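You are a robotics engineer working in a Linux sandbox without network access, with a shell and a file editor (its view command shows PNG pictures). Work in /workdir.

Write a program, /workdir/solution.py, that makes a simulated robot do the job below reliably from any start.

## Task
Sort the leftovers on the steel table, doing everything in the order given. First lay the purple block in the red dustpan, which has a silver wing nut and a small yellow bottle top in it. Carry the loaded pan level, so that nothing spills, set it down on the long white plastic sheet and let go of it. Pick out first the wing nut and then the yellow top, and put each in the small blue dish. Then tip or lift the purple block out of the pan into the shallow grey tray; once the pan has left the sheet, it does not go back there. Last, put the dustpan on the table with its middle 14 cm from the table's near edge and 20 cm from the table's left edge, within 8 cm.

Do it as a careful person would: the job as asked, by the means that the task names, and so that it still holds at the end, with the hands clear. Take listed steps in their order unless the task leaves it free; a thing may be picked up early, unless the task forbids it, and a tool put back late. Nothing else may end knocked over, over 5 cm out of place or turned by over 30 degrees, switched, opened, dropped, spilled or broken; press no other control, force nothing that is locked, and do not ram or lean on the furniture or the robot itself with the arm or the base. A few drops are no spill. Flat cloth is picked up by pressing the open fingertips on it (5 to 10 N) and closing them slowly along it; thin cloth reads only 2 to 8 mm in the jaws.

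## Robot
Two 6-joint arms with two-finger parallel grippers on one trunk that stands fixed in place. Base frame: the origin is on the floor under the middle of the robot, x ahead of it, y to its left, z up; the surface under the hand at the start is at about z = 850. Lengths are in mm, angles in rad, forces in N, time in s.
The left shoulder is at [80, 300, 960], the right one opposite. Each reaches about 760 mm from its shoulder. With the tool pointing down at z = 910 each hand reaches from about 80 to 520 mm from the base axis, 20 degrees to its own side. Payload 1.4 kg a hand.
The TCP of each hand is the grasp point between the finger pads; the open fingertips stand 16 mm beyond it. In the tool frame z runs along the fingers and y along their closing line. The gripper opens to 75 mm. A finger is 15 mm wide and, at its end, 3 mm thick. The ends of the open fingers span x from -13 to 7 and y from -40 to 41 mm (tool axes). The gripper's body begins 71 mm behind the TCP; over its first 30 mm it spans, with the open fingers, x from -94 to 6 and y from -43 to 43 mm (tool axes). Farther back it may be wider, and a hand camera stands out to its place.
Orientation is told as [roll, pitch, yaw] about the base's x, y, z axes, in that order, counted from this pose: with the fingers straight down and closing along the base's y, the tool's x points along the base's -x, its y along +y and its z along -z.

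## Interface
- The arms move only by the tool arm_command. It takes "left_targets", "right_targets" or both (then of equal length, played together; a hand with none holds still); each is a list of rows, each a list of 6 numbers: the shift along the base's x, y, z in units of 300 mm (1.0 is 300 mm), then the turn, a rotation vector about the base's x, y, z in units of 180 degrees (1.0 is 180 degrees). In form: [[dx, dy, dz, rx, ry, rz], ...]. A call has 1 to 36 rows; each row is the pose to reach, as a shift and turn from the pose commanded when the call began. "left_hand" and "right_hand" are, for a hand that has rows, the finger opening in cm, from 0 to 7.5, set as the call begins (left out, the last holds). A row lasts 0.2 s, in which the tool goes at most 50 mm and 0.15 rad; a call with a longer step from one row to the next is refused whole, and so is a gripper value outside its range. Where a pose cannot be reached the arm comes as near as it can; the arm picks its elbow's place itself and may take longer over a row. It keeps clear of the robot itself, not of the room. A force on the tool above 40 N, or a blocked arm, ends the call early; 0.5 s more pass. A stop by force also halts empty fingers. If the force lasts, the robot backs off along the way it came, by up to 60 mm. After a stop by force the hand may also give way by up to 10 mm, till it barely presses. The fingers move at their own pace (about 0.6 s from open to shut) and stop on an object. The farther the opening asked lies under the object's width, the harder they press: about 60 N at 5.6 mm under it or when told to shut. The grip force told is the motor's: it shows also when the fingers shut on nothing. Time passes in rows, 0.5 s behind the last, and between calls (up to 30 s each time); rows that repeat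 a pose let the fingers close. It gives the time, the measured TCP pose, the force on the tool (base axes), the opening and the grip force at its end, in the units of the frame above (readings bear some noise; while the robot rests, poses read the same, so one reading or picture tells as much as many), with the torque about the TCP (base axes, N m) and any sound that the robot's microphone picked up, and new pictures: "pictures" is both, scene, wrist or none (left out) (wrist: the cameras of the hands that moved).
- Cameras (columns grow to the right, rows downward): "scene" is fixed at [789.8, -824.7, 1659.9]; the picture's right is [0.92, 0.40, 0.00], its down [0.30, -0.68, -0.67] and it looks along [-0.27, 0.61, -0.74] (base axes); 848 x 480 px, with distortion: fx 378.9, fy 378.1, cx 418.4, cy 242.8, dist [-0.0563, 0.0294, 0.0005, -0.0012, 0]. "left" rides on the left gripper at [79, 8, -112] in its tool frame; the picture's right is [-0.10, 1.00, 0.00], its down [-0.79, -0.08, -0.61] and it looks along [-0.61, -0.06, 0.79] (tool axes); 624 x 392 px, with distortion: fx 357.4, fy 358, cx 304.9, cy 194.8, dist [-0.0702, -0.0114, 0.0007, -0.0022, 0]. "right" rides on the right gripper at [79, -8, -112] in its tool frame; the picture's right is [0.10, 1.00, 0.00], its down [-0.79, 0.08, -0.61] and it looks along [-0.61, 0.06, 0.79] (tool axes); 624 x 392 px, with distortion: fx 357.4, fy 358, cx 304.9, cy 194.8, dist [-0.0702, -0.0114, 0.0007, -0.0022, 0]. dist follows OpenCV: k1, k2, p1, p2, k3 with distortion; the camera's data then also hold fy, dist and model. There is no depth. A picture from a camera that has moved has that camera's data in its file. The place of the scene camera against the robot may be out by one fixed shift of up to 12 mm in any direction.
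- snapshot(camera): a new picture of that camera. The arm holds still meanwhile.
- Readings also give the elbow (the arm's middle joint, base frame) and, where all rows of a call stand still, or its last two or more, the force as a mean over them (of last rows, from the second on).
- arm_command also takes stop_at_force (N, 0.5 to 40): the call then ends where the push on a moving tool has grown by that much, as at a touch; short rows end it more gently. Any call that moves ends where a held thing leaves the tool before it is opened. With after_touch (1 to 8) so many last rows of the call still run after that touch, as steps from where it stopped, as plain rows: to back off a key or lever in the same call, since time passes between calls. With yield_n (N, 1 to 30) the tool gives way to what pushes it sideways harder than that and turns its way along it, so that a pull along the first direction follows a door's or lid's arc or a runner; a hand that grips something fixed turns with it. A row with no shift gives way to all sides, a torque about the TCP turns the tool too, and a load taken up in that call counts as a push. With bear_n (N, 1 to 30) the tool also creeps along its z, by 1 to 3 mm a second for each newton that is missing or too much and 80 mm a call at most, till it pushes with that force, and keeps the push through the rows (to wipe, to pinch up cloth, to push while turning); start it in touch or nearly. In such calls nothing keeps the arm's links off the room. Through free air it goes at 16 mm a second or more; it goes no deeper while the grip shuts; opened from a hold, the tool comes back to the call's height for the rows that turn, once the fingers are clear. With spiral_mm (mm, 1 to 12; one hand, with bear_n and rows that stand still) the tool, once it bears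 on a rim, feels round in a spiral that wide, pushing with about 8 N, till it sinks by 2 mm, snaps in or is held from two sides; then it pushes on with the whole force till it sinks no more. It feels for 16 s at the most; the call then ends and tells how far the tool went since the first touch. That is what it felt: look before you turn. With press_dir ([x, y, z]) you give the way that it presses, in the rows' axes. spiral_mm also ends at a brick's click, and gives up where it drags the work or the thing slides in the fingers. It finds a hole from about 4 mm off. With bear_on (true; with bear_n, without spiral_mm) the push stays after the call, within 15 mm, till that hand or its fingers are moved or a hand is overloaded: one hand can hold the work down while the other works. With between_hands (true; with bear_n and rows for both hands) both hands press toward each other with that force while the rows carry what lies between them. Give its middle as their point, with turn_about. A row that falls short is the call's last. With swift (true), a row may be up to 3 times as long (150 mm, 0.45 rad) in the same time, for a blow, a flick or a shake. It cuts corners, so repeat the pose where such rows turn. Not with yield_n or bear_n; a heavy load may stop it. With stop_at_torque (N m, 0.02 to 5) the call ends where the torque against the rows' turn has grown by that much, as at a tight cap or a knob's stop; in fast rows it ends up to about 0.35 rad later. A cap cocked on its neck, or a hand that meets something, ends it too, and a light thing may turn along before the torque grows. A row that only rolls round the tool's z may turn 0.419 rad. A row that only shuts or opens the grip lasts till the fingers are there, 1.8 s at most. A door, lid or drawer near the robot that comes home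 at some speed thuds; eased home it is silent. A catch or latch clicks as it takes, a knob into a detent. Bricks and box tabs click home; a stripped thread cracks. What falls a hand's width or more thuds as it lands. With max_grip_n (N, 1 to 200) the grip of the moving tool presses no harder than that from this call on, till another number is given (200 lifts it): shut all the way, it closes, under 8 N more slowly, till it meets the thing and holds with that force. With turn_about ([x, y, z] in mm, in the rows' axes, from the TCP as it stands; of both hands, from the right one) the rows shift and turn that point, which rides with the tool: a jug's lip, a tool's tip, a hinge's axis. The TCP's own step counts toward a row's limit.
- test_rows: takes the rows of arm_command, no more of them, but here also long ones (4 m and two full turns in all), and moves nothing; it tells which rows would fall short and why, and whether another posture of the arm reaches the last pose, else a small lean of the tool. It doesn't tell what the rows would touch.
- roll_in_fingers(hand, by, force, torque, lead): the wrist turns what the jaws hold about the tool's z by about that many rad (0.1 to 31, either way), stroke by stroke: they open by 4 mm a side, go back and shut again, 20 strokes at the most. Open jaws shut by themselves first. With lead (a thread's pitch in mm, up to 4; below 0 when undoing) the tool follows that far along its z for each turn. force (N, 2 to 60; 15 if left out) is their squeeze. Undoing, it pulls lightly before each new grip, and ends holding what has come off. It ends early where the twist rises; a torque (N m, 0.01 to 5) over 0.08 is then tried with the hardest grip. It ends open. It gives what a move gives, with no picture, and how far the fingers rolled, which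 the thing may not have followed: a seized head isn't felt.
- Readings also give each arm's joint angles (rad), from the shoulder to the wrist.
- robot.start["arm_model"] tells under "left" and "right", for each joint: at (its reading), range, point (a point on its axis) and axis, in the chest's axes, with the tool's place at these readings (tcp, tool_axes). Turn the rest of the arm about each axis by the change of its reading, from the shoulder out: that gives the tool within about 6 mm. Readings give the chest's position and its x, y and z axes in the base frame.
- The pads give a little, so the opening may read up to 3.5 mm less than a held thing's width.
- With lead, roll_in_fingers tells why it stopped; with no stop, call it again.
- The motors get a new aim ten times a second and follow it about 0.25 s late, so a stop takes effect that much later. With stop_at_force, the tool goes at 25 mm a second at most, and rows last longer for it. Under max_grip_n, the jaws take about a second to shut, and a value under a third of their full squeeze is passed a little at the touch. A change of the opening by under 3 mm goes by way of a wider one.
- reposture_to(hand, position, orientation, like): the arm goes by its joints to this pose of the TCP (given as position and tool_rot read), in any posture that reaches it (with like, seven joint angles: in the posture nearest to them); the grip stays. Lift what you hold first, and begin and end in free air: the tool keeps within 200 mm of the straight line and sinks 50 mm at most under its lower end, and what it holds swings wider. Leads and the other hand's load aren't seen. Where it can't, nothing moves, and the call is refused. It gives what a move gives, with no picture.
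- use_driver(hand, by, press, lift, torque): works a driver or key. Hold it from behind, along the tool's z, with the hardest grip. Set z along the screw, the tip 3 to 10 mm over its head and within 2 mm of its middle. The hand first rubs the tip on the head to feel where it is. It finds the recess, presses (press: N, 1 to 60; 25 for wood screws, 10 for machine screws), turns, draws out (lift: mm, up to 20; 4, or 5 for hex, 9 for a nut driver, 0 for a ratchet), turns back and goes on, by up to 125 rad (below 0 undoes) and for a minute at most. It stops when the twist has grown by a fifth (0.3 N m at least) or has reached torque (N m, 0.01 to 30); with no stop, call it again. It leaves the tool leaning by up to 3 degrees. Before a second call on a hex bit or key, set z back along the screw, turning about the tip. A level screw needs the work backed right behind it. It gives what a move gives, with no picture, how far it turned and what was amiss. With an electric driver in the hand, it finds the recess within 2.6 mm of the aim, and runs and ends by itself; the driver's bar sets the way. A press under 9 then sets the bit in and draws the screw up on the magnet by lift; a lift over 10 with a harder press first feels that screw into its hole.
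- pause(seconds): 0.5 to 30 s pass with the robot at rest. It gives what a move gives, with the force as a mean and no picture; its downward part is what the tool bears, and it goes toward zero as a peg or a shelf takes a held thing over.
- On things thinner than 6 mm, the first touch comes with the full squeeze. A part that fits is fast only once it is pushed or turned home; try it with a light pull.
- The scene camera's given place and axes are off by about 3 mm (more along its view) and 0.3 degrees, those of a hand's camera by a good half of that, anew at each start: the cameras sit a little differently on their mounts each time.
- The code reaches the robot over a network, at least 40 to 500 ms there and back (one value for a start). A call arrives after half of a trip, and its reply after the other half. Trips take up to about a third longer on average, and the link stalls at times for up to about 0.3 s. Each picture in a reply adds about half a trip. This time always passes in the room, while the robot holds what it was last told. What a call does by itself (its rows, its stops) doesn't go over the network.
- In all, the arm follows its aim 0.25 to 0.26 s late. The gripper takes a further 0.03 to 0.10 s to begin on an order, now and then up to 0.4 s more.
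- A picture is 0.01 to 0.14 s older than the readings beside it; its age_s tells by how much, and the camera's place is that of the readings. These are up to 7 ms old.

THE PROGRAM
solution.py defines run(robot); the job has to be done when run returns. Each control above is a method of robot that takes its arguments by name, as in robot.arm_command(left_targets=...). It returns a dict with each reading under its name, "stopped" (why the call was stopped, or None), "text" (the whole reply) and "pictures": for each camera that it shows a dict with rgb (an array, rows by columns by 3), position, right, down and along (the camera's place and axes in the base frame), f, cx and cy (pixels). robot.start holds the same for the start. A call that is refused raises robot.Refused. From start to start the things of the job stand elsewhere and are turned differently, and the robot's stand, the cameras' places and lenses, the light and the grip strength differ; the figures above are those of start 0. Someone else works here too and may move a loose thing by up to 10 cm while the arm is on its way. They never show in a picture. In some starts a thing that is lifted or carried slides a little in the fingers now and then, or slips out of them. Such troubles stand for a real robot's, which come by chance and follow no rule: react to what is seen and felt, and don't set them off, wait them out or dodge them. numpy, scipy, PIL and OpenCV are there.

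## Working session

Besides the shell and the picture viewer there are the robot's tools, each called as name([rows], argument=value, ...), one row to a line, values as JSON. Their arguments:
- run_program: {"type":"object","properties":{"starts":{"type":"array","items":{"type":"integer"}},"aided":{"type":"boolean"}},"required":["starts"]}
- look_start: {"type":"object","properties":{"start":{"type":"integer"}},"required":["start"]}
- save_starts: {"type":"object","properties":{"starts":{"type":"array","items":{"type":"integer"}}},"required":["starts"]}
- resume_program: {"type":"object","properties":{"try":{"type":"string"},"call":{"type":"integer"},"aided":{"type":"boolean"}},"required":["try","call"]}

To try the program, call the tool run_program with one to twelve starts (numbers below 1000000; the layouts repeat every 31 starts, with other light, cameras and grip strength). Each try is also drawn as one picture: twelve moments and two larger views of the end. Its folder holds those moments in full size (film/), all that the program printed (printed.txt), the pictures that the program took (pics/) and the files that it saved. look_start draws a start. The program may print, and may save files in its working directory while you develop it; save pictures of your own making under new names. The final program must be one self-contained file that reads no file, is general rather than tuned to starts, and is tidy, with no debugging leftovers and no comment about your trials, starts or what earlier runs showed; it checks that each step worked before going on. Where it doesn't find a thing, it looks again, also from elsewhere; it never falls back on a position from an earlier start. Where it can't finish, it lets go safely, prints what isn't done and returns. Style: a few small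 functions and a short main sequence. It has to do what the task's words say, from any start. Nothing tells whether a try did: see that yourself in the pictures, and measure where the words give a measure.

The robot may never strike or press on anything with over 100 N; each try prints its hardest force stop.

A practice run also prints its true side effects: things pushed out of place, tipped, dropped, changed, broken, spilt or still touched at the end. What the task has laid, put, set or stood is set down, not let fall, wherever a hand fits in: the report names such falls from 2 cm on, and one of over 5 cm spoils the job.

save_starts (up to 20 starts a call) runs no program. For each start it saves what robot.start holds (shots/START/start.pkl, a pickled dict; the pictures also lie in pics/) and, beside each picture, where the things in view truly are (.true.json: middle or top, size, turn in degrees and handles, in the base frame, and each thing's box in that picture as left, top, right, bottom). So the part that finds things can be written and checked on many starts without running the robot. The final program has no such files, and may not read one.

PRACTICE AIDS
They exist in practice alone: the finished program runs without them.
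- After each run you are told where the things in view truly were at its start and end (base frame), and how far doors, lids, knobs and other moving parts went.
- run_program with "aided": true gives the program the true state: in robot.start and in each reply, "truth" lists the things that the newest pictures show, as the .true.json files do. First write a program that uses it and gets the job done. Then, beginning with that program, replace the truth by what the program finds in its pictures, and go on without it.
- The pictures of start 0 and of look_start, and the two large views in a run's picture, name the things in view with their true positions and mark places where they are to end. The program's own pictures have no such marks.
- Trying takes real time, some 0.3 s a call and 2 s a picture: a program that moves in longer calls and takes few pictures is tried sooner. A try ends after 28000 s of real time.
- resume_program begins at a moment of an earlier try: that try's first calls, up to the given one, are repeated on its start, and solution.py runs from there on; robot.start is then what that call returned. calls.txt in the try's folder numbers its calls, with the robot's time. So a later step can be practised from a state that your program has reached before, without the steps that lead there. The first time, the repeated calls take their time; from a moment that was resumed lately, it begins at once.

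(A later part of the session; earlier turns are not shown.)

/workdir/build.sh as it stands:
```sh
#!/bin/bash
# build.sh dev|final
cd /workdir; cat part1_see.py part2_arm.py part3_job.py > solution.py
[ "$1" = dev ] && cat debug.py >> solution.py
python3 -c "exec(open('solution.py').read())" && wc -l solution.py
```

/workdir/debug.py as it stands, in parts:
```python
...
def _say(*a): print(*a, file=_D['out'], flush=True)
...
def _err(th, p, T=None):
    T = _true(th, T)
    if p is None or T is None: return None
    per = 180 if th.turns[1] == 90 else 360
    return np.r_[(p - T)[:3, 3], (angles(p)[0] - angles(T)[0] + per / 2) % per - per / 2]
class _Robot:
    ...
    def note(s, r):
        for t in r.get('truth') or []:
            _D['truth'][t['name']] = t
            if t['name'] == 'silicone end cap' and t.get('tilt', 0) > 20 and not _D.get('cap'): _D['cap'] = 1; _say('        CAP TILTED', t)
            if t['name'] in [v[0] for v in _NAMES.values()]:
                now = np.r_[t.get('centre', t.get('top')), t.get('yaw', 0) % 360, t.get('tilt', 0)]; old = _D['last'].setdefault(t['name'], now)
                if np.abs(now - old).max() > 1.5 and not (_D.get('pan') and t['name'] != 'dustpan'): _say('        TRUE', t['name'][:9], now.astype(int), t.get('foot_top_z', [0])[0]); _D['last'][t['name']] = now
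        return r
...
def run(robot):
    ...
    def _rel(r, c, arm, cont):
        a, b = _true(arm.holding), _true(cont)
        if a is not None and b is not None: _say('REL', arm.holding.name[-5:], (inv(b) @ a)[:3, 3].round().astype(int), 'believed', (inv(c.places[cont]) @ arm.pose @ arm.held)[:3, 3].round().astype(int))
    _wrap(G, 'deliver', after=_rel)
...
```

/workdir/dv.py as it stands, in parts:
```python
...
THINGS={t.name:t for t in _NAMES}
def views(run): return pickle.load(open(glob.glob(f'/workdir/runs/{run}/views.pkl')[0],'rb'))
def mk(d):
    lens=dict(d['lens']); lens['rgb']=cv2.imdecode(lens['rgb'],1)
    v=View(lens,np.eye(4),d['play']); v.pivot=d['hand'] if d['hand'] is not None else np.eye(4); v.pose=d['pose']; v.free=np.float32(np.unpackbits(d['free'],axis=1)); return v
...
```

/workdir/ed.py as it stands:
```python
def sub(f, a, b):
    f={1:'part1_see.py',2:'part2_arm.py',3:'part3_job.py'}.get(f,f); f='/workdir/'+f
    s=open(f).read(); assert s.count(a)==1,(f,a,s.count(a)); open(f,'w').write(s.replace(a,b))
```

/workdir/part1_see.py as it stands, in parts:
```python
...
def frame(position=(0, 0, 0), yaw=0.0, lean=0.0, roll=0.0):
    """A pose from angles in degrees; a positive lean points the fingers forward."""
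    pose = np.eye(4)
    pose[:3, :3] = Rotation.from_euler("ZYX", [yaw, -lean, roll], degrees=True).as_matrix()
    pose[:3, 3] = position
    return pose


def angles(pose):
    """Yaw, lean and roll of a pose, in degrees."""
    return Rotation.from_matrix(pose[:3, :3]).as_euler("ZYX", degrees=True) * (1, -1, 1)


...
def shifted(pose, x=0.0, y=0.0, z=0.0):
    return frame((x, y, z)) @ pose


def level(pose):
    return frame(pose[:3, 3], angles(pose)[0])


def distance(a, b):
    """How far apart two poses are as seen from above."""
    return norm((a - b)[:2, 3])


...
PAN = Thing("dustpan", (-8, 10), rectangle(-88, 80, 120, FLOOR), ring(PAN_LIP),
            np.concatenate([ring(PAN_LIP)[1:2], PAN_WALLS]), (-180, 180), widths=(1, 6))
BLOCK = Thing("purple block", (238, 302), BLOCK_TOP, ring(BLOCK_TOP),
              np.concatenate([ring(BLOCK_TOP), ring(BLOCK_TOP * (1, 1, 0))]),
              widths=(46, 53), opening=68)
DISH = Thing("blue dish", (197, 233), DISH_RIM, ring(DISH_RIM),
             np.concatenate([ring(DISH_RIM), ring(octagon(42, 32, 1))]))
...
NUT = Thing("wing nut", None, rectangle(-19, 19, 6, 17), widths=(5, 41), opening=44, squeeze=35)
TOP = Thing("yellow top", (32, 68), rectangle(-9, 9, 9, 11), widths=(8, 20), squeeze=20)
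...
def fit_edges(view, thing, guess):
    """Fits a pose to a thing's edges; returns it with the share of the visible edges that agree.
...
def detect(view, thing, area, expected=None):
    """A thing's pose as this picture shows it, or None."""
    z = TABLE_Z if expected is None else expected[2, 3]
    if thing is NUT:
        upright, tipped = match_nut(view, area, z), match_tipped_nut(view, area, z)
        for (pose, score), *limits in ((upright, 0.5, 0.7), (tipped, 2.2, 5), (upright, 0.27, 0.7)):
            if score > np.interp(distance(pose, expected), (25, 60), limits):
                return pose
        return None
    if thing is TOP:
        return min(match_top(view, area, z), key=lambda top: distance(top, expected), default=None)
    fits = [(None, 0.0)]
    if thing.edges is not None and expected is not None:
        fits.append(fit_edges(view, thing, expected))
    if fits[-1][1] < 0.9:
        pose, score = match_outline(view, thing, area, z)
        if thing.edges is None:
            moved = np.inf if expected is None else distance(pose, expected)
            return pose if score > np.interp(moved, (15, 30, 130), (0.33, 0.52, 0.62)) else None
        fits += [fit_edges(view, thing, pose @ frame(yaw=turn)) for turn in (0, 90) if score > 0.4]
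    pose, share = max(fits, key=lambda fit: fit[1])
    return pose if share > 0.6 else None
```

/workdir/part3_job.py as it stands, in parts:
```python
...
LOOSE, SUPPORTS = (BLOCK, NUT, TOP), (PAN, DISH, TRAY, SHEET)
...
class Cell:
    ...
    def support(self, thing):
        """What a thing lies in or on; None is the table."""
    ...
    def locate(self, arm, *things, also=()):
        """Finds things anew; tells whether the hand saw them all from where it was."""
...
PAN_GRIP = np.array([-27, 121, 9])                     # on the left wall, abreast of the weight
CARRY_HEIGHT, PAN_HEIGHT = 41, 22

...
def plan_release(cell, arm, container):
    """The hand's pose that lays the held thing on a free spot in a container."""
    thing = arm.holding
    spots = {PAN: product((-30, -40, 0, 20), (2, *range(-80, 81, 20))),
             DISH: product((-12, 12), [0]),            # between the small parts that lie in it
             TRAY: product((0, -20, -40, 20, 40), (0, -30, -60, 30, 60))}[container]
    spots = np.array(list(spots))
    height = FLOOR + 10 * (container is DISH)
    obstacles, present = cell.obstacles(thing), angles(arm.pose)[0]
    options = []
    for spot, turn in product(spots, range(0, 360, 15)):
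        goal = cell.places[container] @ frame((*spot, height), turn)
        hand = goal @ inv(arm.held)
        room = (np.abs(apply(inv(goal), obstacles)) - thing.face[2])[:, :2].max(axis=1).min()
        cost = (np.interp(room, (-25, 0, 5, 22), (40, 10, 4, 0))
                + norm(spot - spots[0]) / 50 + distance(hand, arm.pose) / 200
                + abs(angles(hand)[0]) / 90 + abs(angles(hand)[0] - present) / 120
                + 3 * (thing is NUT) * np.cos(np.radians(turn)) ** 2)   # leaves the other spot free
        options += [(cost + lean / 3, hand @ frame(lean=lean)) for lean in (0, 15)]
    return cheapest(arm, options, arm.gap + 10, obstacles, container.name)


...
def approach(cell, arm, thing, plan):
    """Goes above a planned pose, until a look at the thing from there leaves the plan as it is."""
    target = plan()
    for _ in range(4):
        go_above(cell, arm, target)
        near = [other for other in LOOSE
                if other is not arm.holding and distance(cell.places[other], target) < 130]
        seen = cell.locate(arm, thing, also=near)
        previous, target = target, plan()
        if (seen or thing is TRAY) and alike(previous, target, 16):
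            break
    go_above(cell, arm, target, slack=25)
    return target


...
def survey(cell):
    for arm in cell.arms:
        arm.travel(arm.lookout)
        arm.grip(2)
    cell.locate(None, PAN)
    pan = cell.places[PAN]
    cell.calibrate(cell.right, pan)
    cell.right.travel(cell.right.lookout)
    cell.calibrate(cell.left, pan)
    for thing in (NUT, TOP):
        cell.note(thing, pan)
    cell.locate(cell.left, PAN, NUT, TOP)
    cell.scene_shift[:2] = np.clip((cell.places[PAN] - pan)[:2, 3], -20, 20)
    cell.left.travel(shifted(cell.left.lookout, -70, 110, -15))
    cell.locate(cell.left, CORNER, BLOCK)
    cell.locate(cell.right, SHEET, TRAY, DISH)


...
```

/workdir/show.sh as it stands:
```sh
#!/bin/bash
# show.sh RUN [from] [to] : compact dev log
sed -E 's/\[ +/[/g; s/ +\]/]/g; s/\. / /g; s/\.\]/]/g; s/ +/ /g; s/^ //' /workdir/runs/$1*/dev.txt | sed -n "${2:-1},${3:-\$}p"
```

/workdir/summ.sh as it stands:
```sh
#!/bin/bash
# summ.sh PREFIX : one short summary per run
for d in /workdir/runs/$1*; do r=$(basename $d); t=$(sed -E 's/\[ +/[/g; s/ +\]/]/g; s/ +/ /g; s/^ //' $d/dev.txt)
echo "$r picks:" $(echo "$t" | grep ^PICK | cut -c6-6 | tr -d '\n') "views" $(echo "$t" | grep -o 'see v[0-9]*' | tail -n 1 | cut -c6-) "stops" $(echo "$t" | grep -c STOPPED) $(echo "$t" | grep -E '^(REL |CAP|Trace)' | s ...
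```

```bash
cd /workdir && python3 - <<'EOF'
from ed import sub
sub(1,'''        for (pose, score), *limits in ((upright, 0.5, 0.7), (tipped, 2.2, 5), (upright, 0.27, 0.7)):
            if score > np.interp(distance(pose, expected), (25, 60), limits):
''','''        for (pose, score), least in ((upright, (0.25, 0.5, 0.5, 0.7)), (tipped, (2.2, 2.2, 2.2, 5)),
                                     (upright, (0.25, 0.25, 0.3, 0.7))):
            if score > np.interp(distance(pose, expected), (7, 14, 25, 60), least):
''')
sub(3,'''    spots = {PAN: product((-30, -40, 0, 20), (2, *range(-80, 81, 20))),
             DISH: product((-12, 12), [0]),            # between the small parts that lie in it
''','''    spots = {PAN: product((-30, -40, 0, 20), (2, *range(-80, 81, 20))),
             DISH: [(-12 if thing is NUT else 12, 0)],  # between the small parts that lie in it
''')
sub(3,'''        near = [other for other in LOOSE
                if other is not arm.holding and distance(cell.places[other], target) < 130]
''','''        near = [other for other in LOOSE if distance(cell.places[other], target) < 130
                and other is not arm.holding and cell.support(other) is not DISH]
''')
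sub(3,'CARRY_HEIGHT, PAN_HEIGHT = 41, 22','CARRY_HEIGHT, PAN_HEIGHT = 41, 32')
sub(3,'''    for thing in (NUT, TOP):
        cell.note(thing, pan)
    cell.locate(cell.left, PAN, NUT, TOP)
    cell.scene_shift[:2] = np.clip((cell.places[PAN] - pan)[:2, 3], -20, 20)
''','''    cell.locate(cell.left, PAN)
    cell.scene_shift[:2] = np.clip((cell.places[PAN] - pan)[:2, 3], -20, 20)
    for thing in (NUT, TOP):
        cell.note(thing, pan)
    cell.locate(cell.left, NUT, TOP)
''')
sub('debug.py','''        if a is not None and b is not None: _say('REL',''','''        if b is not None and b[:2, 0] @ c.places[cont][:2, 0] < 0: b = b @ frame(yaw=180)
        if a is not None and b is not None: _say('REL',''')
EOF
./build.sh dev && python3 mock.py 4 0.2
```

```text
1082 solution.py
0 ok 148; 1 ok 179; 2 ok 162; 3 ok 167; 
```

run_program(starts=[209,210,211,213,214,215,216,218,219,220], aided=true)

```text
start 209: the program ran to its end; ended at 334 s after 202 calls; force stops 0; side effects: none; picture: runs/021_start209/film.png
truly, at the start (base frame, mm): purple acrylic block middle [585.0, 337.0, 856.0], turned 179.0 degrees; dustpan middle [648.0, 150.0, 882.0], turned 180.0 degrees; white acrylic offcut middle [600.0, -85.0, 851.0], turned 90.0 degrees; wing nut middle [610.0, 90.0, 863.0], turned 90.0 degrees; dish for end caps top [437.0, -425.0, 854.0], turned -80.0 degrees; yellow bottle top middle [610.0, 210.0, 859.0], turned 90.0 degrees; tray for cut strokes top [620.0, -380.0, 853.0], turned -180.0 degrees; bare back strip of the steel table top [545.0, -500.0, 850.0], turned 90.0 degrees; silicone end cap middle [420.0, -403.0, 857.0], turned -65.0 degrees; silicone end cap middle [445.0, -398.0, 857.0], turned 25.0 degrees; silicone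 end cap middle [424.0, -426.0, 857.0], turned -37.0 degrees; silicone end cap middle [450.0, -422.0, 857.0], turned -63.0 degrees; silicone end cap middle [428.0, -450.0, 857.0], turned 64.0 degrees; silicone end cap middle [454.0, -445.0, 857.0], turned -2.0 degrees; length of soft neon flex middle [736.0, -411.0, 855.0]
truly, at the end (base frame, mm): purple acrylic block middle [611.0, -387.0, 860.0], turned 180.0 degrees; dustpan middle [583.0, 272.0, 882.0], turned -179.0 degrees; white acrylic offcut middle [600.0, -85.0, 851.0], turned 90.0 degrees; wing nut middle [441.0, -416.0, 866.0], turned 15.0 degrees; dish for end caps top [437.0, -425.0, 854.0], turned -80.0 degrees; yellow bottle top middle [443.0, -443.0, 863.0], turned -25.0 degrees; tray for cut strokes top [620.0, -380.0, 853.0], turned -180.0 degrees; bare back strip of the steel table top [545.0, -500.0, 850.0], turned 90.0 degrees; silicone end cap middle [420.0, -403.0, 857.0], turned -65.0 degrees; silicone end cap middle [447.0, -398.0, 857.0], turned 24.0 degrees; silicone end cap middle [424.0, -426.0, 857.0], turned -37.0 degrees; silicone end cap middle [450.0, -422.0, 857.0], turned -63.0 degrees; silicone end cap middle [428.0, -450.0, 857.0], turned 64.0 degrees; silicone end cap middle [455.0, -445.0, 857.0], turned -3.0 degrees

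start 210: the program ran to its end; ended at 313 s after 160 calls; force stops 0; side effects: none; picture: runs/021_start210/film.png
truly, at the start (base frame, mm): purple acrylic block middle [471.0, 355.0, 856.0], turned 27.0 degrees; dustpan middle [598.0, 150.0, 882.0], turned 180.0 degrees; white acrylic offcut middle [550.0, -85.0, 851.0], turned 90.0 degrees; wing nut middle [560.0, 90.0, 863.0], turned 90.0 degrees; dish for end caps top [398.0, -415.0, 854.0], turned 167.0 degrees; yellow bottle top middle [560.0, 210.0, 859.0], turned 90.0 degrees; tray for cut strokes top [570.0, -380.0, 853.0], turned -180.0 degrees; bare back strip of the steel table top [495.0, -500.0, 850.0], turned 90.0 degrees; silicone end cap middle [379.0, -397.0, 857.0], turned -49.0 degrees; silicone end cap middle [402.0, -403.0, 857.0], turned -151.0 degrees; silicone end cap middle [425.0, -408.0, 857.0], turned -178.0 degrees; silicone end cap middle [373.0, -422.0, 857.0], turned -115.0 degrees; silicone end cap middle [396.0, -428.0, 857.0], turned -176.0 degrees; silicone end cap middle [419.0, -433.0, 857.0], turned -88.0 degrees; length of soft neon flex middle [686.0, -411.0, 855.0]
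truly, at the end (base frame, mm): purple acrylic block middle [578.0, -389.0, 860.0], turned 0.0 degrees; dustpan middle [533.0, 274.0, 882.0], turned -179.0 degrees; white acrylic offcut middle [550.0, -85.0, 851.0], turned 90.0 degrees; wing nut middle [386.0, -412.0, 864.0], turned 76.0 degrees; dish for end caps top [398.0, -415.0, 854.0], turned 167.0 degrees; yellow bottle top middle [411.0, -417.0, 859.0], turned 25.0 degrees; tray for cut strokes top [571.0, -381.0, 853.0], turned -180.0 degrees; bare back strip of the steel table top [495.0, -500.0, 850.0], turned 90.0 degrees; silicone end cap middle [379.0, -397.0, 857.0], turned -49.0 degrees; silicone end cap middle [373.0, -422.0, 857.0], turned -115.0 degrees; silicone end cap middle [402.0, -403.0, 857.0], turned -151.0 degrees; silicone end cap middle [396.0, -428.0, 857.0], turned -176.0 degrees; silicone end cap middle [425.0, -408.0, 857.0], turned -178.0 degrees; silicone end cap middle [419.0, -433.0, 857.0], turned -88.0 degrees; length of soft neon flex middle [686.0, -411.0, 855.0]

start 211: the program ran to its end; ended at 202 s after 110 calls; force stops 0; side effects: none; picture: runs/021_start211/film.png
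truly, at the start (base frame, mm): purple acrylic block middle [477.0, 308.0, 856.0], turned -15.0 degrees; dustpan middle [648.0, 100.0, 882.0], turned 180.0 degrees; white acrylic offcut middle [600.0, -135.0, 851.0], turned 90.0 degrees; wing nut middle [610.0, 40.0, 863.0], turned 90.0 degrees; dish for end caps top [454.0, -328.0, 854.0], turned -80.0 degrees; yellow bottle top middle [610.0, 160.0, 859.0], turned 90.0 degrees; tray for cut strokes top [620.0, -430.0, 853.0], turned -180.0 degrees; bare back strip of the steel table top [545.0, -550.0, 850.0], turned 90.0 degrees; silicone end cap middle [437.0, -306.0, 857.0], turned -65.0 degrees; silicone end cap middle [441.0, -329.0, 857.0], turned -37.0 degrees; silicone end cap middle [462.0, -301.0, 857.0], turned 25.0 degrees; silicone end cap middle [445.0, -353.0, 857.0], turned 64.0 degrees; silicone end cap middle [467.0, -325.0, 857.0], turned -63.0 degrees; silicone end cap middle [471.0, -348.0, 857.0], turned -2.0 degrees; length of soft neon flex middle [736.0, -461.0, 855.0]
truly, at the end (base frame, mm): purple acrylic block middle [547.0, -77.0, 863.0], turned 0.0 degrees; dustpan middle [610.0, -75.0, 885.0], turned -180.0 degrees; white acrylic offcut middle [600.0, -135.0, 851.0], turned 90.0 degrees; wing nut middle [574.0, -151.0, 867.0], turned 104.0 degrees; dish for end caps top [454.0, -328.0, 854.0], turned -80.0 degrees; yellow bottle top middle [572.0, -8.0, 861.0], turned 87.0 degrees; tray for cut strokes top [620.0, -430.0, 853.0], turned -180.0 degrees; bare back strip of the steel table top [545.0, -550.0, 850.0], turned 90.0 degrees; silicone end cap middle [437.0, -306.0, 857.0], turned -65.0 degrees; silicone end cap middle [441.0, -329.0, 857.0], turned -37.0 degrees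; silicone end cap middle [445.0, -353.0, 857.0], turned 64.0 degrees; silicone end cap middle [462.0, -301.0, 857.0], turned 25.0 degrees; silicone end cap middle [467.0, -325.0, 857.0], turned -63.0 degrees; silicone end cap middle [471.0, -348.0, 857.0], turned -2.0 degrees
Stopped: the white sheet can't be found. Not done: set the pan on the sheet; put the wing nut in the dish; put the yellow top in the dish; lift the block into the tray; put the pan in its place.

start 213: the program ran to its end; ended at 340 s after 164 calls; force stops 0; side effects: none; picture: runs/021_start213/film.png
truly, at the start (base frame, mm): purple acrylic block middle [444.0, 334.0, 856.0], turned -170.0 degrees; dustpan middle [598.0, 150.0, 882.0], turned 180.0 degrees; white acrylic offcut middle [550.0, -85.0, 851.0], turned 90.0 degrees; wing nut middle [560.0, 90.0, 863.0], turned 90.0 degrees; dish for end caps top [398.0, -286.0, 854.0], turned -73.0 degrees; yellow bottle top middle [560.0, 210.0, 859.0], turned 90.0 degrees; tray for cut strokes top [570.0, -380.0, 853.0], turned -180.0 degrees; bare back strip of the steel table top [495.0, -500.0, 850.0], turned 90.0 degrees; silicone end cap middle [392.0, -312.0, 857.0], turned 71.0 degrees; silicone end cap middle [385.0, -289.0, 857.0], turned -31.0 degrees; silicone end cap middle [417.0, -304.0, 857.0], turned 5.0 degrees; silicone end cap middle [410.0, -281.0, 857.0], turned -56.0 degrees; silicone end cap middle [378.0, -266.0, 857.0], turned -58.0 degrees; silicone end cap middle [403.0, -258.0, 857.0], turned 31.0 degrees; length of soft neon flex middle [686.0, -411.0, 855.0]
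truly, at the end (base frame, mm): purple acrylic block middle [567.0, -400.0, 860.0], turned -180.0 degrees; dustpan middle [519.0, 279.0, 882.0], turned -179.0 degrees; white acrylic offcut middle [550.0, -85.0, 851.0], turned 90.0 degrees; wing nut middle [396.0, -265.0, 863.0], turned 17.0 degrees; dish for end caps top [398.0, -286.0, 854.0], turned -73.0 degrees; yellow bottle top middle [402.0, -299.0, 863.0], turned 107.0 degrees; tray for cut strokes top [570.0, -380.0, 853.0], turned -180.0 degrees; bare back strip of the steel table top [495.0, -500.0, 850.0], turned 90.0 degrees; silicone end cap middle [378.0, -266.0, 857.0], turned -58.0 degrees; silicone end cap middle [385.0, -289.0, 857.0], turned -31.0 degrees; silicone end cap middle [392.0, -312.0, 857.0], turned 71.0 degrees; silicone end cap middle [410.0, -281.0, 857.0], turned -56.0 degrees; silicone end cap middle [404.0, -258.0, 857.0], turned 34.0 degrees; silicone end cap middle [417.0, -304.0, 857.0], turned 5.0 degrees; length of soft neon flex middle [686.0, -411.0, 855.0]

start 214: the program ran to its end; ended at 424 s after 236 calls; force stops 0; side effects: none; picture: runs/021_start214/film.png
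truly, at the start (base frame, mm): purple acrylic block middle [566.0, 351.0, 856.0], turned -38.0 degrees; dustpan middle [598.0, 150.0, 882.0], turned 180.0 degrees; white acrylic offcut middle [550.0, -85.0, 851.0], turned 90.0 degrees; wing nut middle [560.0, 90.0, 863.0], turned 90.0 degrees; dish for end caps top [392.0, -273.0, 854.0], turned 115.0 degrees; yellow bottle top middle [560.0, 210.0, 859.0], turned 90.0 degrees; tray for cut strokes top [570.0, -380.0, 853.0], turned -180.0 degrees; bare back strip of the steel table top [495.0, -500.0, 850.0], turned 90.0 degrees; silicone end cap middle [391.0, -301.0, 857.0], turned -140.0 degrees; silicone end cap middle [414.0, -290.0, 857.0], turned 130.0 degrees; silicone end cap middle [381.0, -279.0, 857.0], turned 132.0 degrees; silicone end cap middle [404.0, -268.0, 857.0], turned 158.0 degrees; silicone end cap middle [370.0, -258.0, 857.0], turned -167.0 degrees; silicone end cap middle [394.0, -247.0, 857.0], turned -101.0 degrees; length of soft neon flex middle [686.0, -411.0, 855.0]
truly, at the end (base frame, mm): purple acrylic block middle [598.0, -371.0, 860.0], turned 0.0 degrees; dustpan middle [515.0, 256.0, 882.0], turned -179.0 degrees; white acrylic offcut middle [550.0, -85.0, 851.0], turned 90.0 degrees; wing nut middle [392.0, -263.0, 864.0], turned 27.0 degrees; dish for end caps top [394.0, -275.0, 854.0], turned 115.0 degrees; yellow bottle top middle [400.0, -288.0, 863.0], turned 10.0 degrees; tray for cut strokes top [572.0, -384.0, 853.0], turned -180.0 degrees; bare back strip of the steel table top [495.0, -500.0, 850.0], turned 90.0 degrees; silicone end cap middle [372.0, -259.0, 857.0], turned -167.0 degrees; silicone end cap middle [382.0, -281.0, 857.0], turned 132.0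 degrees; silicone end cap middle [392.0, -303.0, 857.0], turned -140.0 degrees; silicone end cap middle [395.0, -244.0, 857.0], turned -111.0 degrees; silicone end cap middle [406.0, -271.0, 857.0], turned 157.0 degrees; silicone end cap middle [416.0, -292.0, 857.0], turned 130.0 degrees; length of soft neon flex middle [687.0, -411.0, 855.0]

start 215: the program ran to its end; ended at 352 s after 195 calls; force stops 0; side effects: none; picture: runs/021_start215/film.png
truly, at the start (base frame, mm): purple acrylic block middle [489.0, 328.0, 856.0], turned 159.0 degrees; dustpan middle [648.0, 150.0, 882.0], turned 180.0 degrees; white acrylic offcut middle [600.0, -85.0, 851.0], turned 90.0 degrees; wing nut middle [610.0, 90.0, 863.0], turned 90.0 degrees; dish for end caps top [435.0, -258.0, 854.0], turned -90.0 degrees; yellow bottle top middle [610.0, 210.0, 859.0], turned 90.0 degrees; tray for cut strokes top [545.0, -449.0, 853.0], turned -91.0 degrees; bare back strip of the steel table top [545.0, -500.0, 850.0], turned 90.0 degrees; silicone end cap middle [422.0, -281.0, 857.0], turned 55.0 degrees; silicone end cap middle [422.0, -257.0, 857.0], turned -47.0 degrees; silicone end cap middle [448.0, -281.0, 857.0], turned -12.0 degrees; silicone end cap middle [448.0, -257.0, 857.0], turned -73.0 degrees; silicone end cap middle [422.0, -233.0, 857.0], turned -74.0 degrees; silicone end cap middle [448.0, -233.0, 857.0], turned 15.0 degrees; length of soft neon flex middle [736.0, -411.0, 855.0]
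truly, at the end (base frame, mm): purple acrylic block middle [552.0, -461.0, 860.0], turned 178.0 degrees; dustpan middle [574.0, 272.0, 882.0], turned -180.0 degrees; white acrylic offcut middle [600.0, -85.0, 851.0], turned 90.0 degrees; wing nut middle [437.0, -246.0, 864.0], turned -1.0 degrees; dish for end caps top [435.0, -258.0, 854.0], turned -90.0 degrees; yellow bottle top middle [435.0, -273.0, 863.0], turned -12.0 degrees; tray for cut strokes top [545.0, -449.0, 853.0], turned -91.0 degrees; bare back strip of the steel table top [545.0, -500.0, 850.0], turned 90.0 degrees; silicone end cap middle [421.0, -281.0, 857.0], turned 54.0 degrees; silicone end cap middle [422.0, -257.0, 857.0], turned -47.0 degrees; silicone end cap middle [422.0, -233.0, 857.0], turned -74.0 degrees; silicone end cap middle [448.0, -281.0, 857.0], turned -11.0 degrees; silicone end cap middle [448.0, -257.0, 857.0], turned -73.0 degrees; silicone end cap middle [448.0, -233.0, 857.0], turned 15.0 degrees

start 216: the program ran to its end; ended at 340 s after 182 calls; force stops 0; side effects: none; picture: runs/021_start216/film.png
truly, at the start (base frame, mm): purple acrylic block middle [569.0, 342.0, 856.0], turned 104.0 degrees; dustpan middle [648.0, 150.0, 882.0], turned 180.0 degrees; white acrylic offcut middle [600.0, -85.0, 851.0], turned 90.0 degrees; wing nut middle [610.0, 90.0, 863.0], turned 90.0 degrees; dish for end caps top [448.0, -309.0, 854.0], turned -48.0 degrees; yellow bottle top middle [610.0, 210.0, 859.0], turned 90.0 degrees; tray for cut strokes top [620.0, -380.0, 853.0], turned -180.0 degrees; bare back strip of the steel table top [545.0, -500.0, 850.0], turned 90.0 degrees; silicone end cap middle [422.0, -299.0, 857.0],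 turned -33.0 degrees; silicone end cap middle [438.0, -317.0, 857.0], turned -6.0 degrees; silicone end cap middle [441.0, -282.0, 857.0], turned 56.0 degrees; silicone end cap middle [457.0, -300.0, 857.0], turned -31.0 degrees; silicone end cap middle [454.0, -335.0, 857.0], turned 96.0 degrees; silicone end cap middle [473.0, -318.0, 857.0], turned 30.0 degrees; length of soft neon flex middle [736.0, -411.0, 855.0]
truly, at the end (base frame, mm): purple acrylic block middle [627.0, -386.0, 860.0], turned -180.0 degrees; dustpan middle [566.0, 271.0, 882.0], turned -179.0 degrees; white acrylic offcut middle [600.0, -85.0, 851.0], turned 90.0 degrees; wing nut middle [435.0, -292.0, 863.0], turned 44.0 degrees; dish for end caps top [446.0, -308.0, 854.0], turned -49.0 degrees; yellow bottle top middle [453.0, -319.0, 863.0], turned 135.0 degrees; tray for cut strokes top [620.0, -380.0, 853.0], turned 180.0 degrees; bare back strip of the steel table top [545.0, -500.0, 850.0], turned 90.0 degrees; silicone end cap middle [419.0, -298.0, 857.0], turned -33.0 degrees; silicone end cap middle [435.0, -316.0, 857.0], turned -6.0 degrees; silicone end cap middle [439.0, -281.0, 857.0], turned 57.0 degrees; silicone end cap middle [452.0, -334.0, 857.0], turned 95.0 degrees; silicone end cap middle [455.0, -299.0, 857.0], turned -32.0 degrees; silicone end cap middle [471.0, -317.0, 857.0], turned 29.0 degrees

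start 218: the program ran to its end; ended at 271 s after 156 calls; force stops 0; side effects: none; picture: runs/021_start218/film.png
truly, at the start (base frame, mm): purple acrylic block middle [408.0, 333.0, 856.0], turned -179.0 degrees; dustpan middle [598.0, 150.0, 882.0], turned 180.0 degrees; white acrylic offcut middle [550.0, -85.0, 851.0], turned 90.0 degrees; wing nut middle [560.0, 90.0, 863.0], turned 90.0 degrees; dish for end caps top [398.0, -414.0, 854.0], turned -47.0 degrees; yellow bottle top middle [560.0, 210.0, 859.0], turned 90.0 degrees; tray for cut strokes top [570.0, -380.0, 853.0], turned -180.0 degrees; bare back strip of the steel table top [495.0, -500.0, 850.0], turned 90.0 degrees; silicone end cap middle [390.0, -387.0, 857.0], turned 58.0 degrees; silicone end cap middle [407.0, -404.0, 857.0], turned -30.0 degrees; silicone end cap middle [371.0, -405.0, 857.0], turned -31.0 degrees; silicone end cap middle [388.0, -422.0, 857.0], turned -4.0 degrees; silicone end cap middle [423.0, -422.0, 857.0], turned 31.0 degrees; silicone end cap middle [404.0, -440.0, 857.0], turned 98.0 degrees; length of soft neon flex middle [686.0, -411.0, 855.0]; spring clamp middle [818.0, 349.0, 862.0], turned 95.0 degrees
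truly, at the end (base frame, mm): purple acrylic block middle [573.0, -393.0, 860.0], turned 165.0 degrees; dustpan middle [533.0, 283.0, 882.0], turned -179.0 degrees; white acrylic offcut middle [550.0, -85.0, 851.0], turned 90.0 degrees; wing nut middle [386.0, -396.0, 863.0], turned 51.0 degrees; dish for end caps top [398.0, -414.0, 854.0], turned -47.0 degrees; yellow bottle top middle [407.0, -425.0, 859.0], turned 81.0 degrees; tray for cut strokes top [570.0, -382.0, 853.0], turned -180.0 degrees; bare back strip of the steel table top [495.0, -500.0, 850.0], turned 90.0 degrees; silicone end cap middle [390.0, -385.0, 857.0], turned 60.0 degrees; silicone end cap middle [371.0, -405.0, 857.0], turned -31.0 degrees; silicone end cap middle [407.0, -404.0, 857.0], turned -30.0 degrees; silicone end cap middle [388.0, -422.0, 857.0], turned -4.0 degrees; silicone end cap middle [423.0, -422.0, 857.0], turned 31.0 degrees; silicone end cap middle [404.0, -440.0, 857.0], turned 98.0 degrees; length of soft neon flex middle [686.0, -411.0, 855.0]

start 219: the program ran to its end; ended at 336 s after 184 calls; force stops 0; side effects: none; picture: runs/021_start219/film.png
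truly, at the start (base frame, mm): purple acrylic block middle [505.0, 325.0, 856.0], turned -177.0 degrees; dustpan middle [598.0, 150.0, 882.0], turned 180.0 degrees; white acrylic offcut middle [550.0, -85.0, 851.0], turned 90.0 degrees; wing nut middle [560.0, 90.0, 863.0], turned 90.0 degrees; dish for end caps top [398.0, -269.0, 854.0], turned -57.0 degrees; yellow bottle top middle [560.0, 210.0, 859.0], turned 90.0 degrees; tray for cut strokes top [570.0, -380.0, 853.0], turned -180.0 degrees; bare back strip of the steel table top [495.0, -500.0, 850.0], turned 90.0 degrees; silicone end cap middle [400.0, -295.0, 857.0], turned 87.0 degrees; silicone end cap middle [387.0, -275.0, 857.0], turned -14.0 degrees; silicone end cap middle [421.0, -281.0, 857.0], turned 21.0 degrees; silicone end cap middle [408.0, -261.0, 857.0], turned -40.0 degrees; silicone end cap middle [373.0, -255.0, 857.0], turned -42.0 degrees; silicone end cap middle [395.0, -241.0, 857.0], turned 48.0 degrees; length of soft neon flex middle [686.0, -411.0, 855.0]
truly, at the end (base frame, mm): purple acrylic block middle [581.0, -387.0, 860.0], turned -179.0 degrees; dustpan middle [517.0, 282.0, 882.0], turned -179.0 degrees; white acrylic offcut middle [550.0, -85.0, 851.0], turned 90.0 degrees; wing nut middle [393.0, -248.0, 862.0], turned 37.0 degrees; dish for end caps top [398.0, -269.0, 854.0], turned -57.0 degrees; yellow bottle top middle [405.0, -278.0, 863.0], turned -40.0 degrees; tray for cut strokes top [570.0, -380.0, 853.0], turned -180.0 degrees; bare back strip of the steel table top [495.0, -500.0, 850.0], turned 90.0 degrees; silicone end cap middle [373.0, -255.0, 857.0], turned -42.0 degrees; silicone end cap middle [387.0, -275.0, 857.0], turned -14.0 degrees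; silicone end cap middle [400.0, -295.0, 857.0], turned 87.0 degrees; silicone end cap middle [393.0, -237.0, 857.0], turned 45.0 degrees; silicone end cap middle [410.0, -261.0, 857.0], turned -40.0 degrees; silicone end cap middle [422.0, -281.0, 857.0], turned 21.0 degrees

start 220: the program ran to its end; ended at 358 s after 189 calls; force stops 0; side effects: none; picture: runs/021_start220/film.png
truly, at the start (base frame, mm): purple acrylic block middle [579.0, 336.0, 856.0], turned 58.0 degrees; dustpan middle [598.0, 150.0, 882.0], turned 180.0 degrees; white acrylic offcut middle [550.0, -85.0, 851.0], turned 90.0 degrees; wing nut middle [560.0, 90.0, 863.0], turned 90.0 degrees; dish for end caps top [385.0, -274.0, 854.0], turned -89.0 degrees; yellow bottle top middle [560.0, 210.0, 859.0], turned 90.0 degrees; tray for cut strokes top [570.0, -380.0, 853.0], turned -180.0 degrees; bare back strip of the steel table top [495.0, -500.0, 850.0], turned 90.0 degrees; silicone end cap middle [398.0, -297.0, 857.0], turned -11.0 degrees; silicone end cap middle [372.0, -297.0, 857.0], turned 55.0 degrees; silicone end cap middle [398.0, -273.0, 857.0], turned -72.0 degrees; silicone end cap middle [372.0, -273.0, 857.0], turned -46.0 degrees; silicone end cap middle [398.0, -249.0, 857.0], turned 16.0 degrees; silicone end cap middle [372.0, -249.0, 857.0], turned -74.0 degrees; length of soft neon flex middle [686.0, -411.0, 855.0]
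truly, at the end (base frame, mm): purple acrylic block middle [571.0, -384.0, 860.0], turned 0.0 degrees; dustpan middle [530.0, 277.0, 882.0], turned 180.0 degrees; white acrylic offcut middle [550.0, -85.0, 851.0], turned 90.0 degrees; wing nut middle [386.0, -261.0, 864.0], turned 4.0 degrees; dish for end caps top [385.0, -274.0, 854.0], turned -89.0 degrees; yellow bottle top middle [384.0, -285.0, 859.0], turned -12.0 degrees; tray for cut strokes top [570.0, -380.0, 853.0], turned -180.0 degrees; bare back strip of the steel table top [495.0, -500.0, 850.0], turned 90.0 degrees; silicone end cap middle [372.0, -297.0, 857.0], turned 55.0 degrees; silicone end cap middle [372.0, -273.0, 857.0], turned -46.0 degrees; silicone end cap middle [372.0, -249.0, 857.0], turned -74.0 degrees; silicone end cap middle [398.0, -297.0, 857.0], turned -11.0 degrees; silicone end cap middle [398.0, -273.0, 857.0], turned -72.0 degrees; silicone end cap middle [398.0, -249.0, 857.0], turned 16.0 degrees; length of soft neon flex middle [686.0, -411.0, 855.0]
```

```bash
cd /workdir; ./summ.sh 021; ./show.sh 021_start211 | sed -n '/CARRY_LEVEL/,$p' | grep -vE '^#[0-9]+ r move' | sed -E 's/ gap.*//' | cut -c1-100 | head -44
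```

```text
021_start209 picks: pdwyyyyyypd views 60 stops 0 block [-28 0 5]~[-28 2 4] g nut [-12 8 11]~[-12 -1 15] w top [21 1 11]~[12 1 14] block [-9 -7 4]~[-1 0 4]
021_start210 picks: pdwypd views 50 stops 0 block [-33 0 4]~[-31 2 4] g nut [-13 0 10]~[-11 -1 14] w top [11 0 14]~[13 0 15] block [8 -8 4]~[-1 0 4]
021_start211 picks: pdd views 47 stops 1 block [-26 -1 5]~[-27 -1 4]
021_start213 picks: pdwypd views 50 stops 0 block [-32 -1 4]~[-31 2 4] g nut [-10 5 12]~[-12 0 15] w top [14 3 12]~[11 1 15] block [-3 -20 4]~[-2 -1 4]
021_start214 picks: pddwyppd views 75 stops 2 block [-39 -4 8]~[-37 0 4] g nut [-9 4 9]~[-12 1 12] w top [17 1 11]~[12 1 15] block [27 12 4]~[0 1 4]
021_start215 picks: pdwyyypd views 57 stops 1 block [-30 1 5]~[-29 1 4] g nut [-12 2 13]~[-12 -1 14] w top [16 -2 13]~[13 -1 13] block [12 7 4]~[2 6 4]
021_start216 picks: pdwypd views 64 stops 0 block [-35 21 4]~[-38 19 4] g nut [-9 4 13]~[-12 0 15] w top [13 -4 11]~[11 -1 14] block [8 -6 4]~[1 -1 4]
021_start218 picks: pdwypd views 47 stops 0 block [-32 -2 4]~[-31 2 4] g nut [-11 4 11]~[-13 0 13] w top [14 -1 12]~[12 0 13] block [3 -12 4]~[0 1 4]
021_start219 picks: pdwypdd views 54 stops 1 block [-29 1 4]~[-32 3 4] g nut [-10 7 11]~[-12 2 18] w top [11 2 11]~[11 0 14] block [11 -7 5]~[5 -3 4]
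021_start220 picks: pdwyppd views 64 stops 1 block [-31 0 4]~[-31 2 4] g nut [-13 1 12]~[-12 -1 13] w top [11 -1 13]~[12 0 13] block [2 -3 4]~[-1 -1 4]
CARRY_LEVEL
TRUE dustpan [639 103 887 180 4] 842.0
#67 l move [582 221 906][1 36 0] err [-9.9 3.2 -19] [-1 -3 1]
TRUE dustpan [640 105 894 180 3] 850.0
#68 l move [582 221 906][1 36 0] err [-7.8 4.2 -11] [-1 -3 2]
TRUE dustpan [644 103 904 180 2] 865.0
#69 l move [582 221 906][1 36 0] err [-3 3.4 -3.5] [-1 -1 1]
TRUE dustpan [646 102 908 180 1] 872.0
#70 l move [582 221 906][1 36 0] err [-1.6 0.8 -0.9] [-1 0 1]
held v30 [616 101 880][0 0 1] -> [617 99 879][-1 1 0] 0.92
TRUE dustpan [630 30 913 180 2] 872.0
#72 l move [565 148 908][1 34 0] err [-1.7 1 2.9] [-1 0 0]
held v31 [600 26 884][0 0 0] -> [602 25 884][0 1 0] 0.91
TRUE dustpan [612 -46 911 180 3] 868.0
#74 l move [548 73 910][1 33 0] err [-2.2 0.7 2.8] [-1 0 0]
held v32 [584 -50 885][-1 0 0] -> [586 -49 884][0 1 1] 0.84
TRUE dustpan [609 -75 885 180 1] 850.0
STOPPED stopped in row 11 (left hand): the held thing left the tool; the commanded pose is now the m
#76 l move [533 -3 910][0 32 0] err [11.1 -6.2 24.3] [3 3 -5]
RELEASE
#77 l grip 20 -> 19.8 0.0
#78 l move [414 7 1030][-40 34 0] err [-1.3 1.3 -3.1] [0 -1 0]
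see v33 l dustpan [576 -75 859][1 0 -2] err [5 0.4 6 0.7] f0.40 m0.65 f0.99 f0.18
PICK dustpan dustpan
#80 l grip 36 -> 35.8 0.1
#81 l move [497 45 937][1 30 0] err [-1.3 -0.3 1] [0 0 0]
see v34 l dustpan [577 -72 850][1 1 -1] err [6.3 2.9 -2.6 0.9] f1.00
see v34 l low top [576 -5 854][0 0 0] err [4.6 2.9 -2 -87]
#83 l move [543 48 911][1 30 0] err [-1.1 -0.3 1.7] [0 0 0]
#84 l move [543 48 876][1 30 0] err [-1.4 0.6 -0.1] [0 0 0]
see v35 l dustpan [573 -73 852][1 0 -1] err [2 1.5 -0.9 1.1] f0.94
#86 l grip 0 -> 2.6 60.1
see v36 r ue dish [457 -325 850][-79 0 1] err [3.4 3.4 0.2 1] f0.96
see v36 r ey tray [625 -428 850][0 0 0] err [5 2 0 0.1] m0.44
see v36 r e sheet None err None m0.21
see v37 s e sheet None err None m0.29
see v38 r e sheet None err None m0.32
see v39 s e sheet None err None m0.30
see v40 r e sheet None err None m0.23
see v41 s e sheet None err None m0.37
see v42 r e sheet None err None m0.30
see v43 s e sheet None err None m0.45
see v44 r e sheet None err None m0.40
see v45 s e sheet None err None m0.46
```

```bash
cd /workdir && for r in 211 214 216 220 215; do echo $r $(./show.sh 021_start$r | grep -E 'None' | sed -E 's/see //; s/ None err None//' | head -24 | paste -sd';'); done; for r in 209 215; do ./show.sh 021_start$r | sed -n '/TRANSFER yellow/,/REL /p' | grep -E 'low top|TRUE|grip 0|STOP' | sed -E 's/\[0 0 0\]//; s/see //; s/low top//; s/blue dish//' | cut -c1-70 | paste -sd';'; done
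```

```text
211 v4 l ing nut;v5 s ing nut;v6 l ing nut;v7 r ing nut;v8 s ing nut;v9 l ing nut;v10 r ing nut;v11 s ing nut;v12 l ing nut;v13 r ing nut;v14 s ing nut;v16 l e block m0.28;v16 l corner m0.34;v19 r ey tray m0.48;v19 r e sheet m0.41;v23 l ing nut;v23 l low top;v28 r e sheet m0.31;v36 r e sheet m0.21;v37 s e sheet m0.29;v38 r e sheet m0.32;v39 s e sheet m0.30;v40 r e sheet m0.23;v41 s e sheet m0.37
214 v5 l e block m0.15;v5 l corner m0.51;v8 r ey tray m0.45;v14 l ing nut;v14 l low top;v20 r ey tray m0.44;v25 l low top;v28 r ey tray m0.43;v28 r e sheet m0.30;v29 s e sheet m0.47;v30 r e sheet m0.30;v31 s e sheet m0.48;v32 r e sheet m0.37;v33 s e sheet m0.48;v34 r e sheet m0.36;v35 s e sheet m0.49;v57 r ey tray m0.36;v62 r ey tray m0.25;v64 r ey tray m0.27
216 v4 l ing nut;v5 s ing nut;v6 l ing nut;v7 r ing nut;v8 s ing nut;v9 l ing nut;v10 r ing nut;v11 s ing nut;v12 l ing nut;v13 r ing nut;v14 s ing nut;v16 l e block m0.15;v16 l corner m0.41;v19 r ey tray m0.41;v19 r e sheet m0.39;v20 s e sheet m0.57;v21 l e sheet m0.49;v22 r e sheet m0.60;v23 s e sheet m0.56;v24 l e sheet m0.56;v27 l e block f0.00 m0.19;v28 l ing nut;v28 l low top;v33 r ey tray m0.28
220 v4 l ing nut;v5 s ing nut;v6 l ing nut;v7 r ing nut;v8 s ing nut;v9 l ing nut;v10 r ing nut;v11 s ing nut;v12 l ing nut;v13 r ing nut;v14 s ing nut;v16 l e block m0.21;v18 r e sheet m0.40;v20 l low top;v22 l ing nut;v22 l low top;v27 r e sheet m0.29;v36 r ing nut;v48 r ey tray m0.32;v53 r ey tray m0.29
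215 v5 l e block m0.15;v5 l corner m0.40;v11 l low top;v29 r low top;v30 r low top;v32 r low top;v33 r low top;v34 r ue dish f0.00 m0.02;v45 r ey tray m0.33;v47 r ey tray m0.30
TRANSFER yel ;PICK yel ;v30 r  [581 -48 858] err [13.5 -0.5 1 -89];TRUE purple ac [541 -107 863 178 0] 857.0;TRUE dustpan [606 -109 885 178 0] 853.0;TRUE yellow bo [570 -48 862 89 0] 857.0;v31 r  [570 -49 858] err [0.3 -1.3 1 -89];PICK yel ;v32 r  [585 -48 858] err [15.3 -0.1 1 -89];TRUE purple ac [544 -106 863 178 0] 857.0;TRUE dustpan [610 -108 885 178 0] 853.0;TRUE yellow bo [574 -47 862 88 0] 857.0;v33 r  [573 -47 858] err [-0.6 -0.3 1 -88];PICK yel ;v34 r  [588 -47 858] err [13.8 -0.1 1 -88];TRUE purple ac [546 -105 863 178 0] 857.0;TRUE yellow bo [576 -46 862 88 0] 857.0;v35 r  [575 -48 858] err [-1.1 -2.4 1 -88];PICK yel ;v36 r  [590 -47 858] err [14.1 -1.3 1 -88];TRUE purple ac [548 -104 863 178 0] 857.0;TRUE dustpan [614 -107 885 178 0] 853.0;TRUE yellow bo [578 -45 862 88 0] 857.0;v37 r  [578 -47 858] err [0.1 -2.2 1 -88];PICK yel ;v38 r  [592 -45 858] err [14.2 -0.4 1 -88];TRUE purple ac [551 -103 863 177 0] 857.0;TRUE dustpan [616 -106 885 177 0] 853.0;TRUE yellow bo [581 -45 862 87 0] 857.0;v39 r  [582 -45 858] err [0.8 0.2 1 -87];PICK yel ;v40 r  [586 -44 858] err [5.5 0.8 1 -87];v41 r  [581 -45 858] err [-1.4 -1.1 1 -87];v42 r  [581 -46 858] err [-1.4 -1.7 1 -87];TRUE yellow bo [582 -42 862 84 1] 857.0;#141 r grip 0 -> 17.1 19.3;TRUE yellow bo [580 -43 890 84 1] 885.0;TRUE yellow bo [467 -157 895 84 1] 889.0;TRUE yellow bo [460 -301 893 339 1] 887.0;TRUE yellow bo [446 -400 892 339 1] 886.0;TRUE yellow bo [441 -445 881 338 1] 875.0;TRUE yellow bo [442 -445 866 338 2] 861.0
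TRANSFER yel ;PICK yel ;v28 r  [573 -17 858] err [19.1 -9.2 1 -89];v29 r  None err None;v30 r  None err None;TRUE dustpan [593 -68 885 179 0] 853.0;TRUE yellow bo [550 -5 862 93 0] 857.0;#99 r grip 0 -> 0.0 0.1;PICK yel ;v31 r  [567 -14 858] err [16.9 -8.5 1 87];TRUE purple ac [527 -67 863 179 1] 857.0;v32 r  None err None;v33 r  None err None;TRUE dustpan [595 -68 885 179 1] 850.0;TRUE yellow bo [552 -3 861 92 1] 856.0;#113 r grip 0 -> 14.8 16.9;TRUE yellow bo [540 -6 862 73 0] 857.0;STOPPED stopped in row 4 (right hand): the held thing left the tool; t;v36 r  [551 -14 858] err [10.7 -8.5 1 -73];PICK yel ;v37 r  [557 -17 858] err [17.1 -10.8 1 -73];v38 r  [547 -14 858] err [5.9 -9 1 -73];v39 r  [547 -13 858] err [6.2 -7.5 1 -73];TRUE yellow bo [541 -5 863 72 3] 857.0;#134 r grip 0 -> 17.2 16.5;TRUE yellow bo [540 -6 891 72 3] 884.0;TRUE yellow bo [449 -120 894 72 2] 888.0;TRUE yellow bo [449 -260 893 357 2] 887.0;TRUE yellow bo [442 -234 892 357 2] 886.0;TRUE yellow bo [433 -273 881 357 2] 876.0;TRUE yellow bo [433 -274 868 357 2] 862.0
```

```bash
cd /workdir && python3 dv.py 021_start215 28 29 021_start209 30 31 && cat > hover_data.py <<'EOF'
from dv import *; from dv import _true,_err
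R=[]
for f in sorted(sum((glob.glob(f'/workdir/runs/{p}*/views.pkl') for p in sys.argv[1:]),[])):
  run=f.split('/')[-2]; V=views(run); seen=set()
  for i,(d,e) in enumerate(zip(V,V[1:])):
    if e['play'][2]!=0.5 or d['play'][2]!=4 or d['cam']!='right': continue
    n,a,p=e['det'][0]; th=THINGS[n]
    if p is None or th is BLOCK or n in seen: continue
    ref=_err(th,p,e['truth'])[:2]; mine=[x for x in d['det'] if x[0]==n]
    if not mine or mine[0][2] is None: continue
    seen.add(n); a=mine[0][1]; H=level(d['hand'])[:2,:2]
    def rel(q): return np.full(2,np.nan) if q is None else (_err(th,q,d['truth'])[:2]-ref)@H
    row=[rel(mine[0][2])]; v=mk(d); row.append(rel(detect(v,th,*a)))
    P=d['places']['dustpan']; q,sh=fit_edges(v,PAN,P); Q=level(q); Q[2,3]=P[2,3]
    v.pose=shifted(d['pose'],z=(Q-q)[2,3]); row.append(rel(detect(v,th,*a)))
    v.pose=Q@inv(q)@d['pose']; row.append(rel(detect(v,th,*a)))
    v.pose=shifted(v.pose,*(d['hand']-Q@inv(q)@d['hand'])[:2,3]); row.append(rel(detect(v,th,*a)))
    R.append(row)
    if np.nanmax(np.abs(row))>8: print(run[9:],i,n[0],'lean',angles(d['hand'])[1].round(),np.array(row)[:,0].round(),round(sh,2),angles(q)[1:],(Q-q)[2,3].round())
R=np.array(R); print(len(R),'mean',np.nanmean(R,0).T,'rms',np.sqrt(np.nanmean(R**2,0)).T)
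EOF
python3 hover_data.py 017 020 021
```

```text
11 24 w lean 25.0 [17. 25. 21. 21. 21.] 0.88 [-0.2 -0.2] -3.0
6 31 y lean 30.0 [ 2. 12.  4.  5.  4.] 1.0 [ 1.2 -0.8] -6.0
0 23 w lean 20.0 [-11. -11. -11. -13. -11.] 0.98 [ 0.  -1.5] 0.0
18 28 y lean 30.0 [11.  7.  4.  5.  4.] 1.0 [ 0.6 -0.7] -3.0
21 23 w lean 30.0 [ 3. 10.  2.  2.  2.] 0.99 [ 0.4 -0.6] -5.0
21 28 y lean 35.0 [12.  6.  1.  2.  2.] 0.99 [ 0.4 -0.7] -3.0
209 24 w lean 30.0 [ 7. 10.  7.  5.  6.] 0.99 [ 0.4 -1. ] -3.0
209 30 y lean 35.0 [13.  7.  5.  6.  5.] 0.99 [ 0.4 -0.4] -1.0
213 30 y lean 34.0 [13. 13.  2.  4.  2.] 0.96 [ 1.  -0.7] -7.0
214 43 w lean 19.0 [6. 9. 4. 1. 4.] 0.92 [ 1.5 -2. ] -5.0
215 23 w lean 40.0 [ 3. 26.  3.  2.  2.] 0.93 [ 0.7 -0.5] -8.0
215 37 y lean 35.0 [11.  6.  4.  5.  4.] 1.0 [ 0.4 -0.3] -1.0
218 23 w lean 30.0 [ 3. 12.  2.  1.  1.] 0.97 [ 0.8 -0.6] -7.0
43 mean [[ 2.7  4.3  0.4  0.2  0.6]
 [-0.7 -0.7 -0.9 -1.  -0.1]] rms [[6.  7.8 4.6 4.8 4.6]
 [1.7 1.7 1.7 1.8 1.7]]
```

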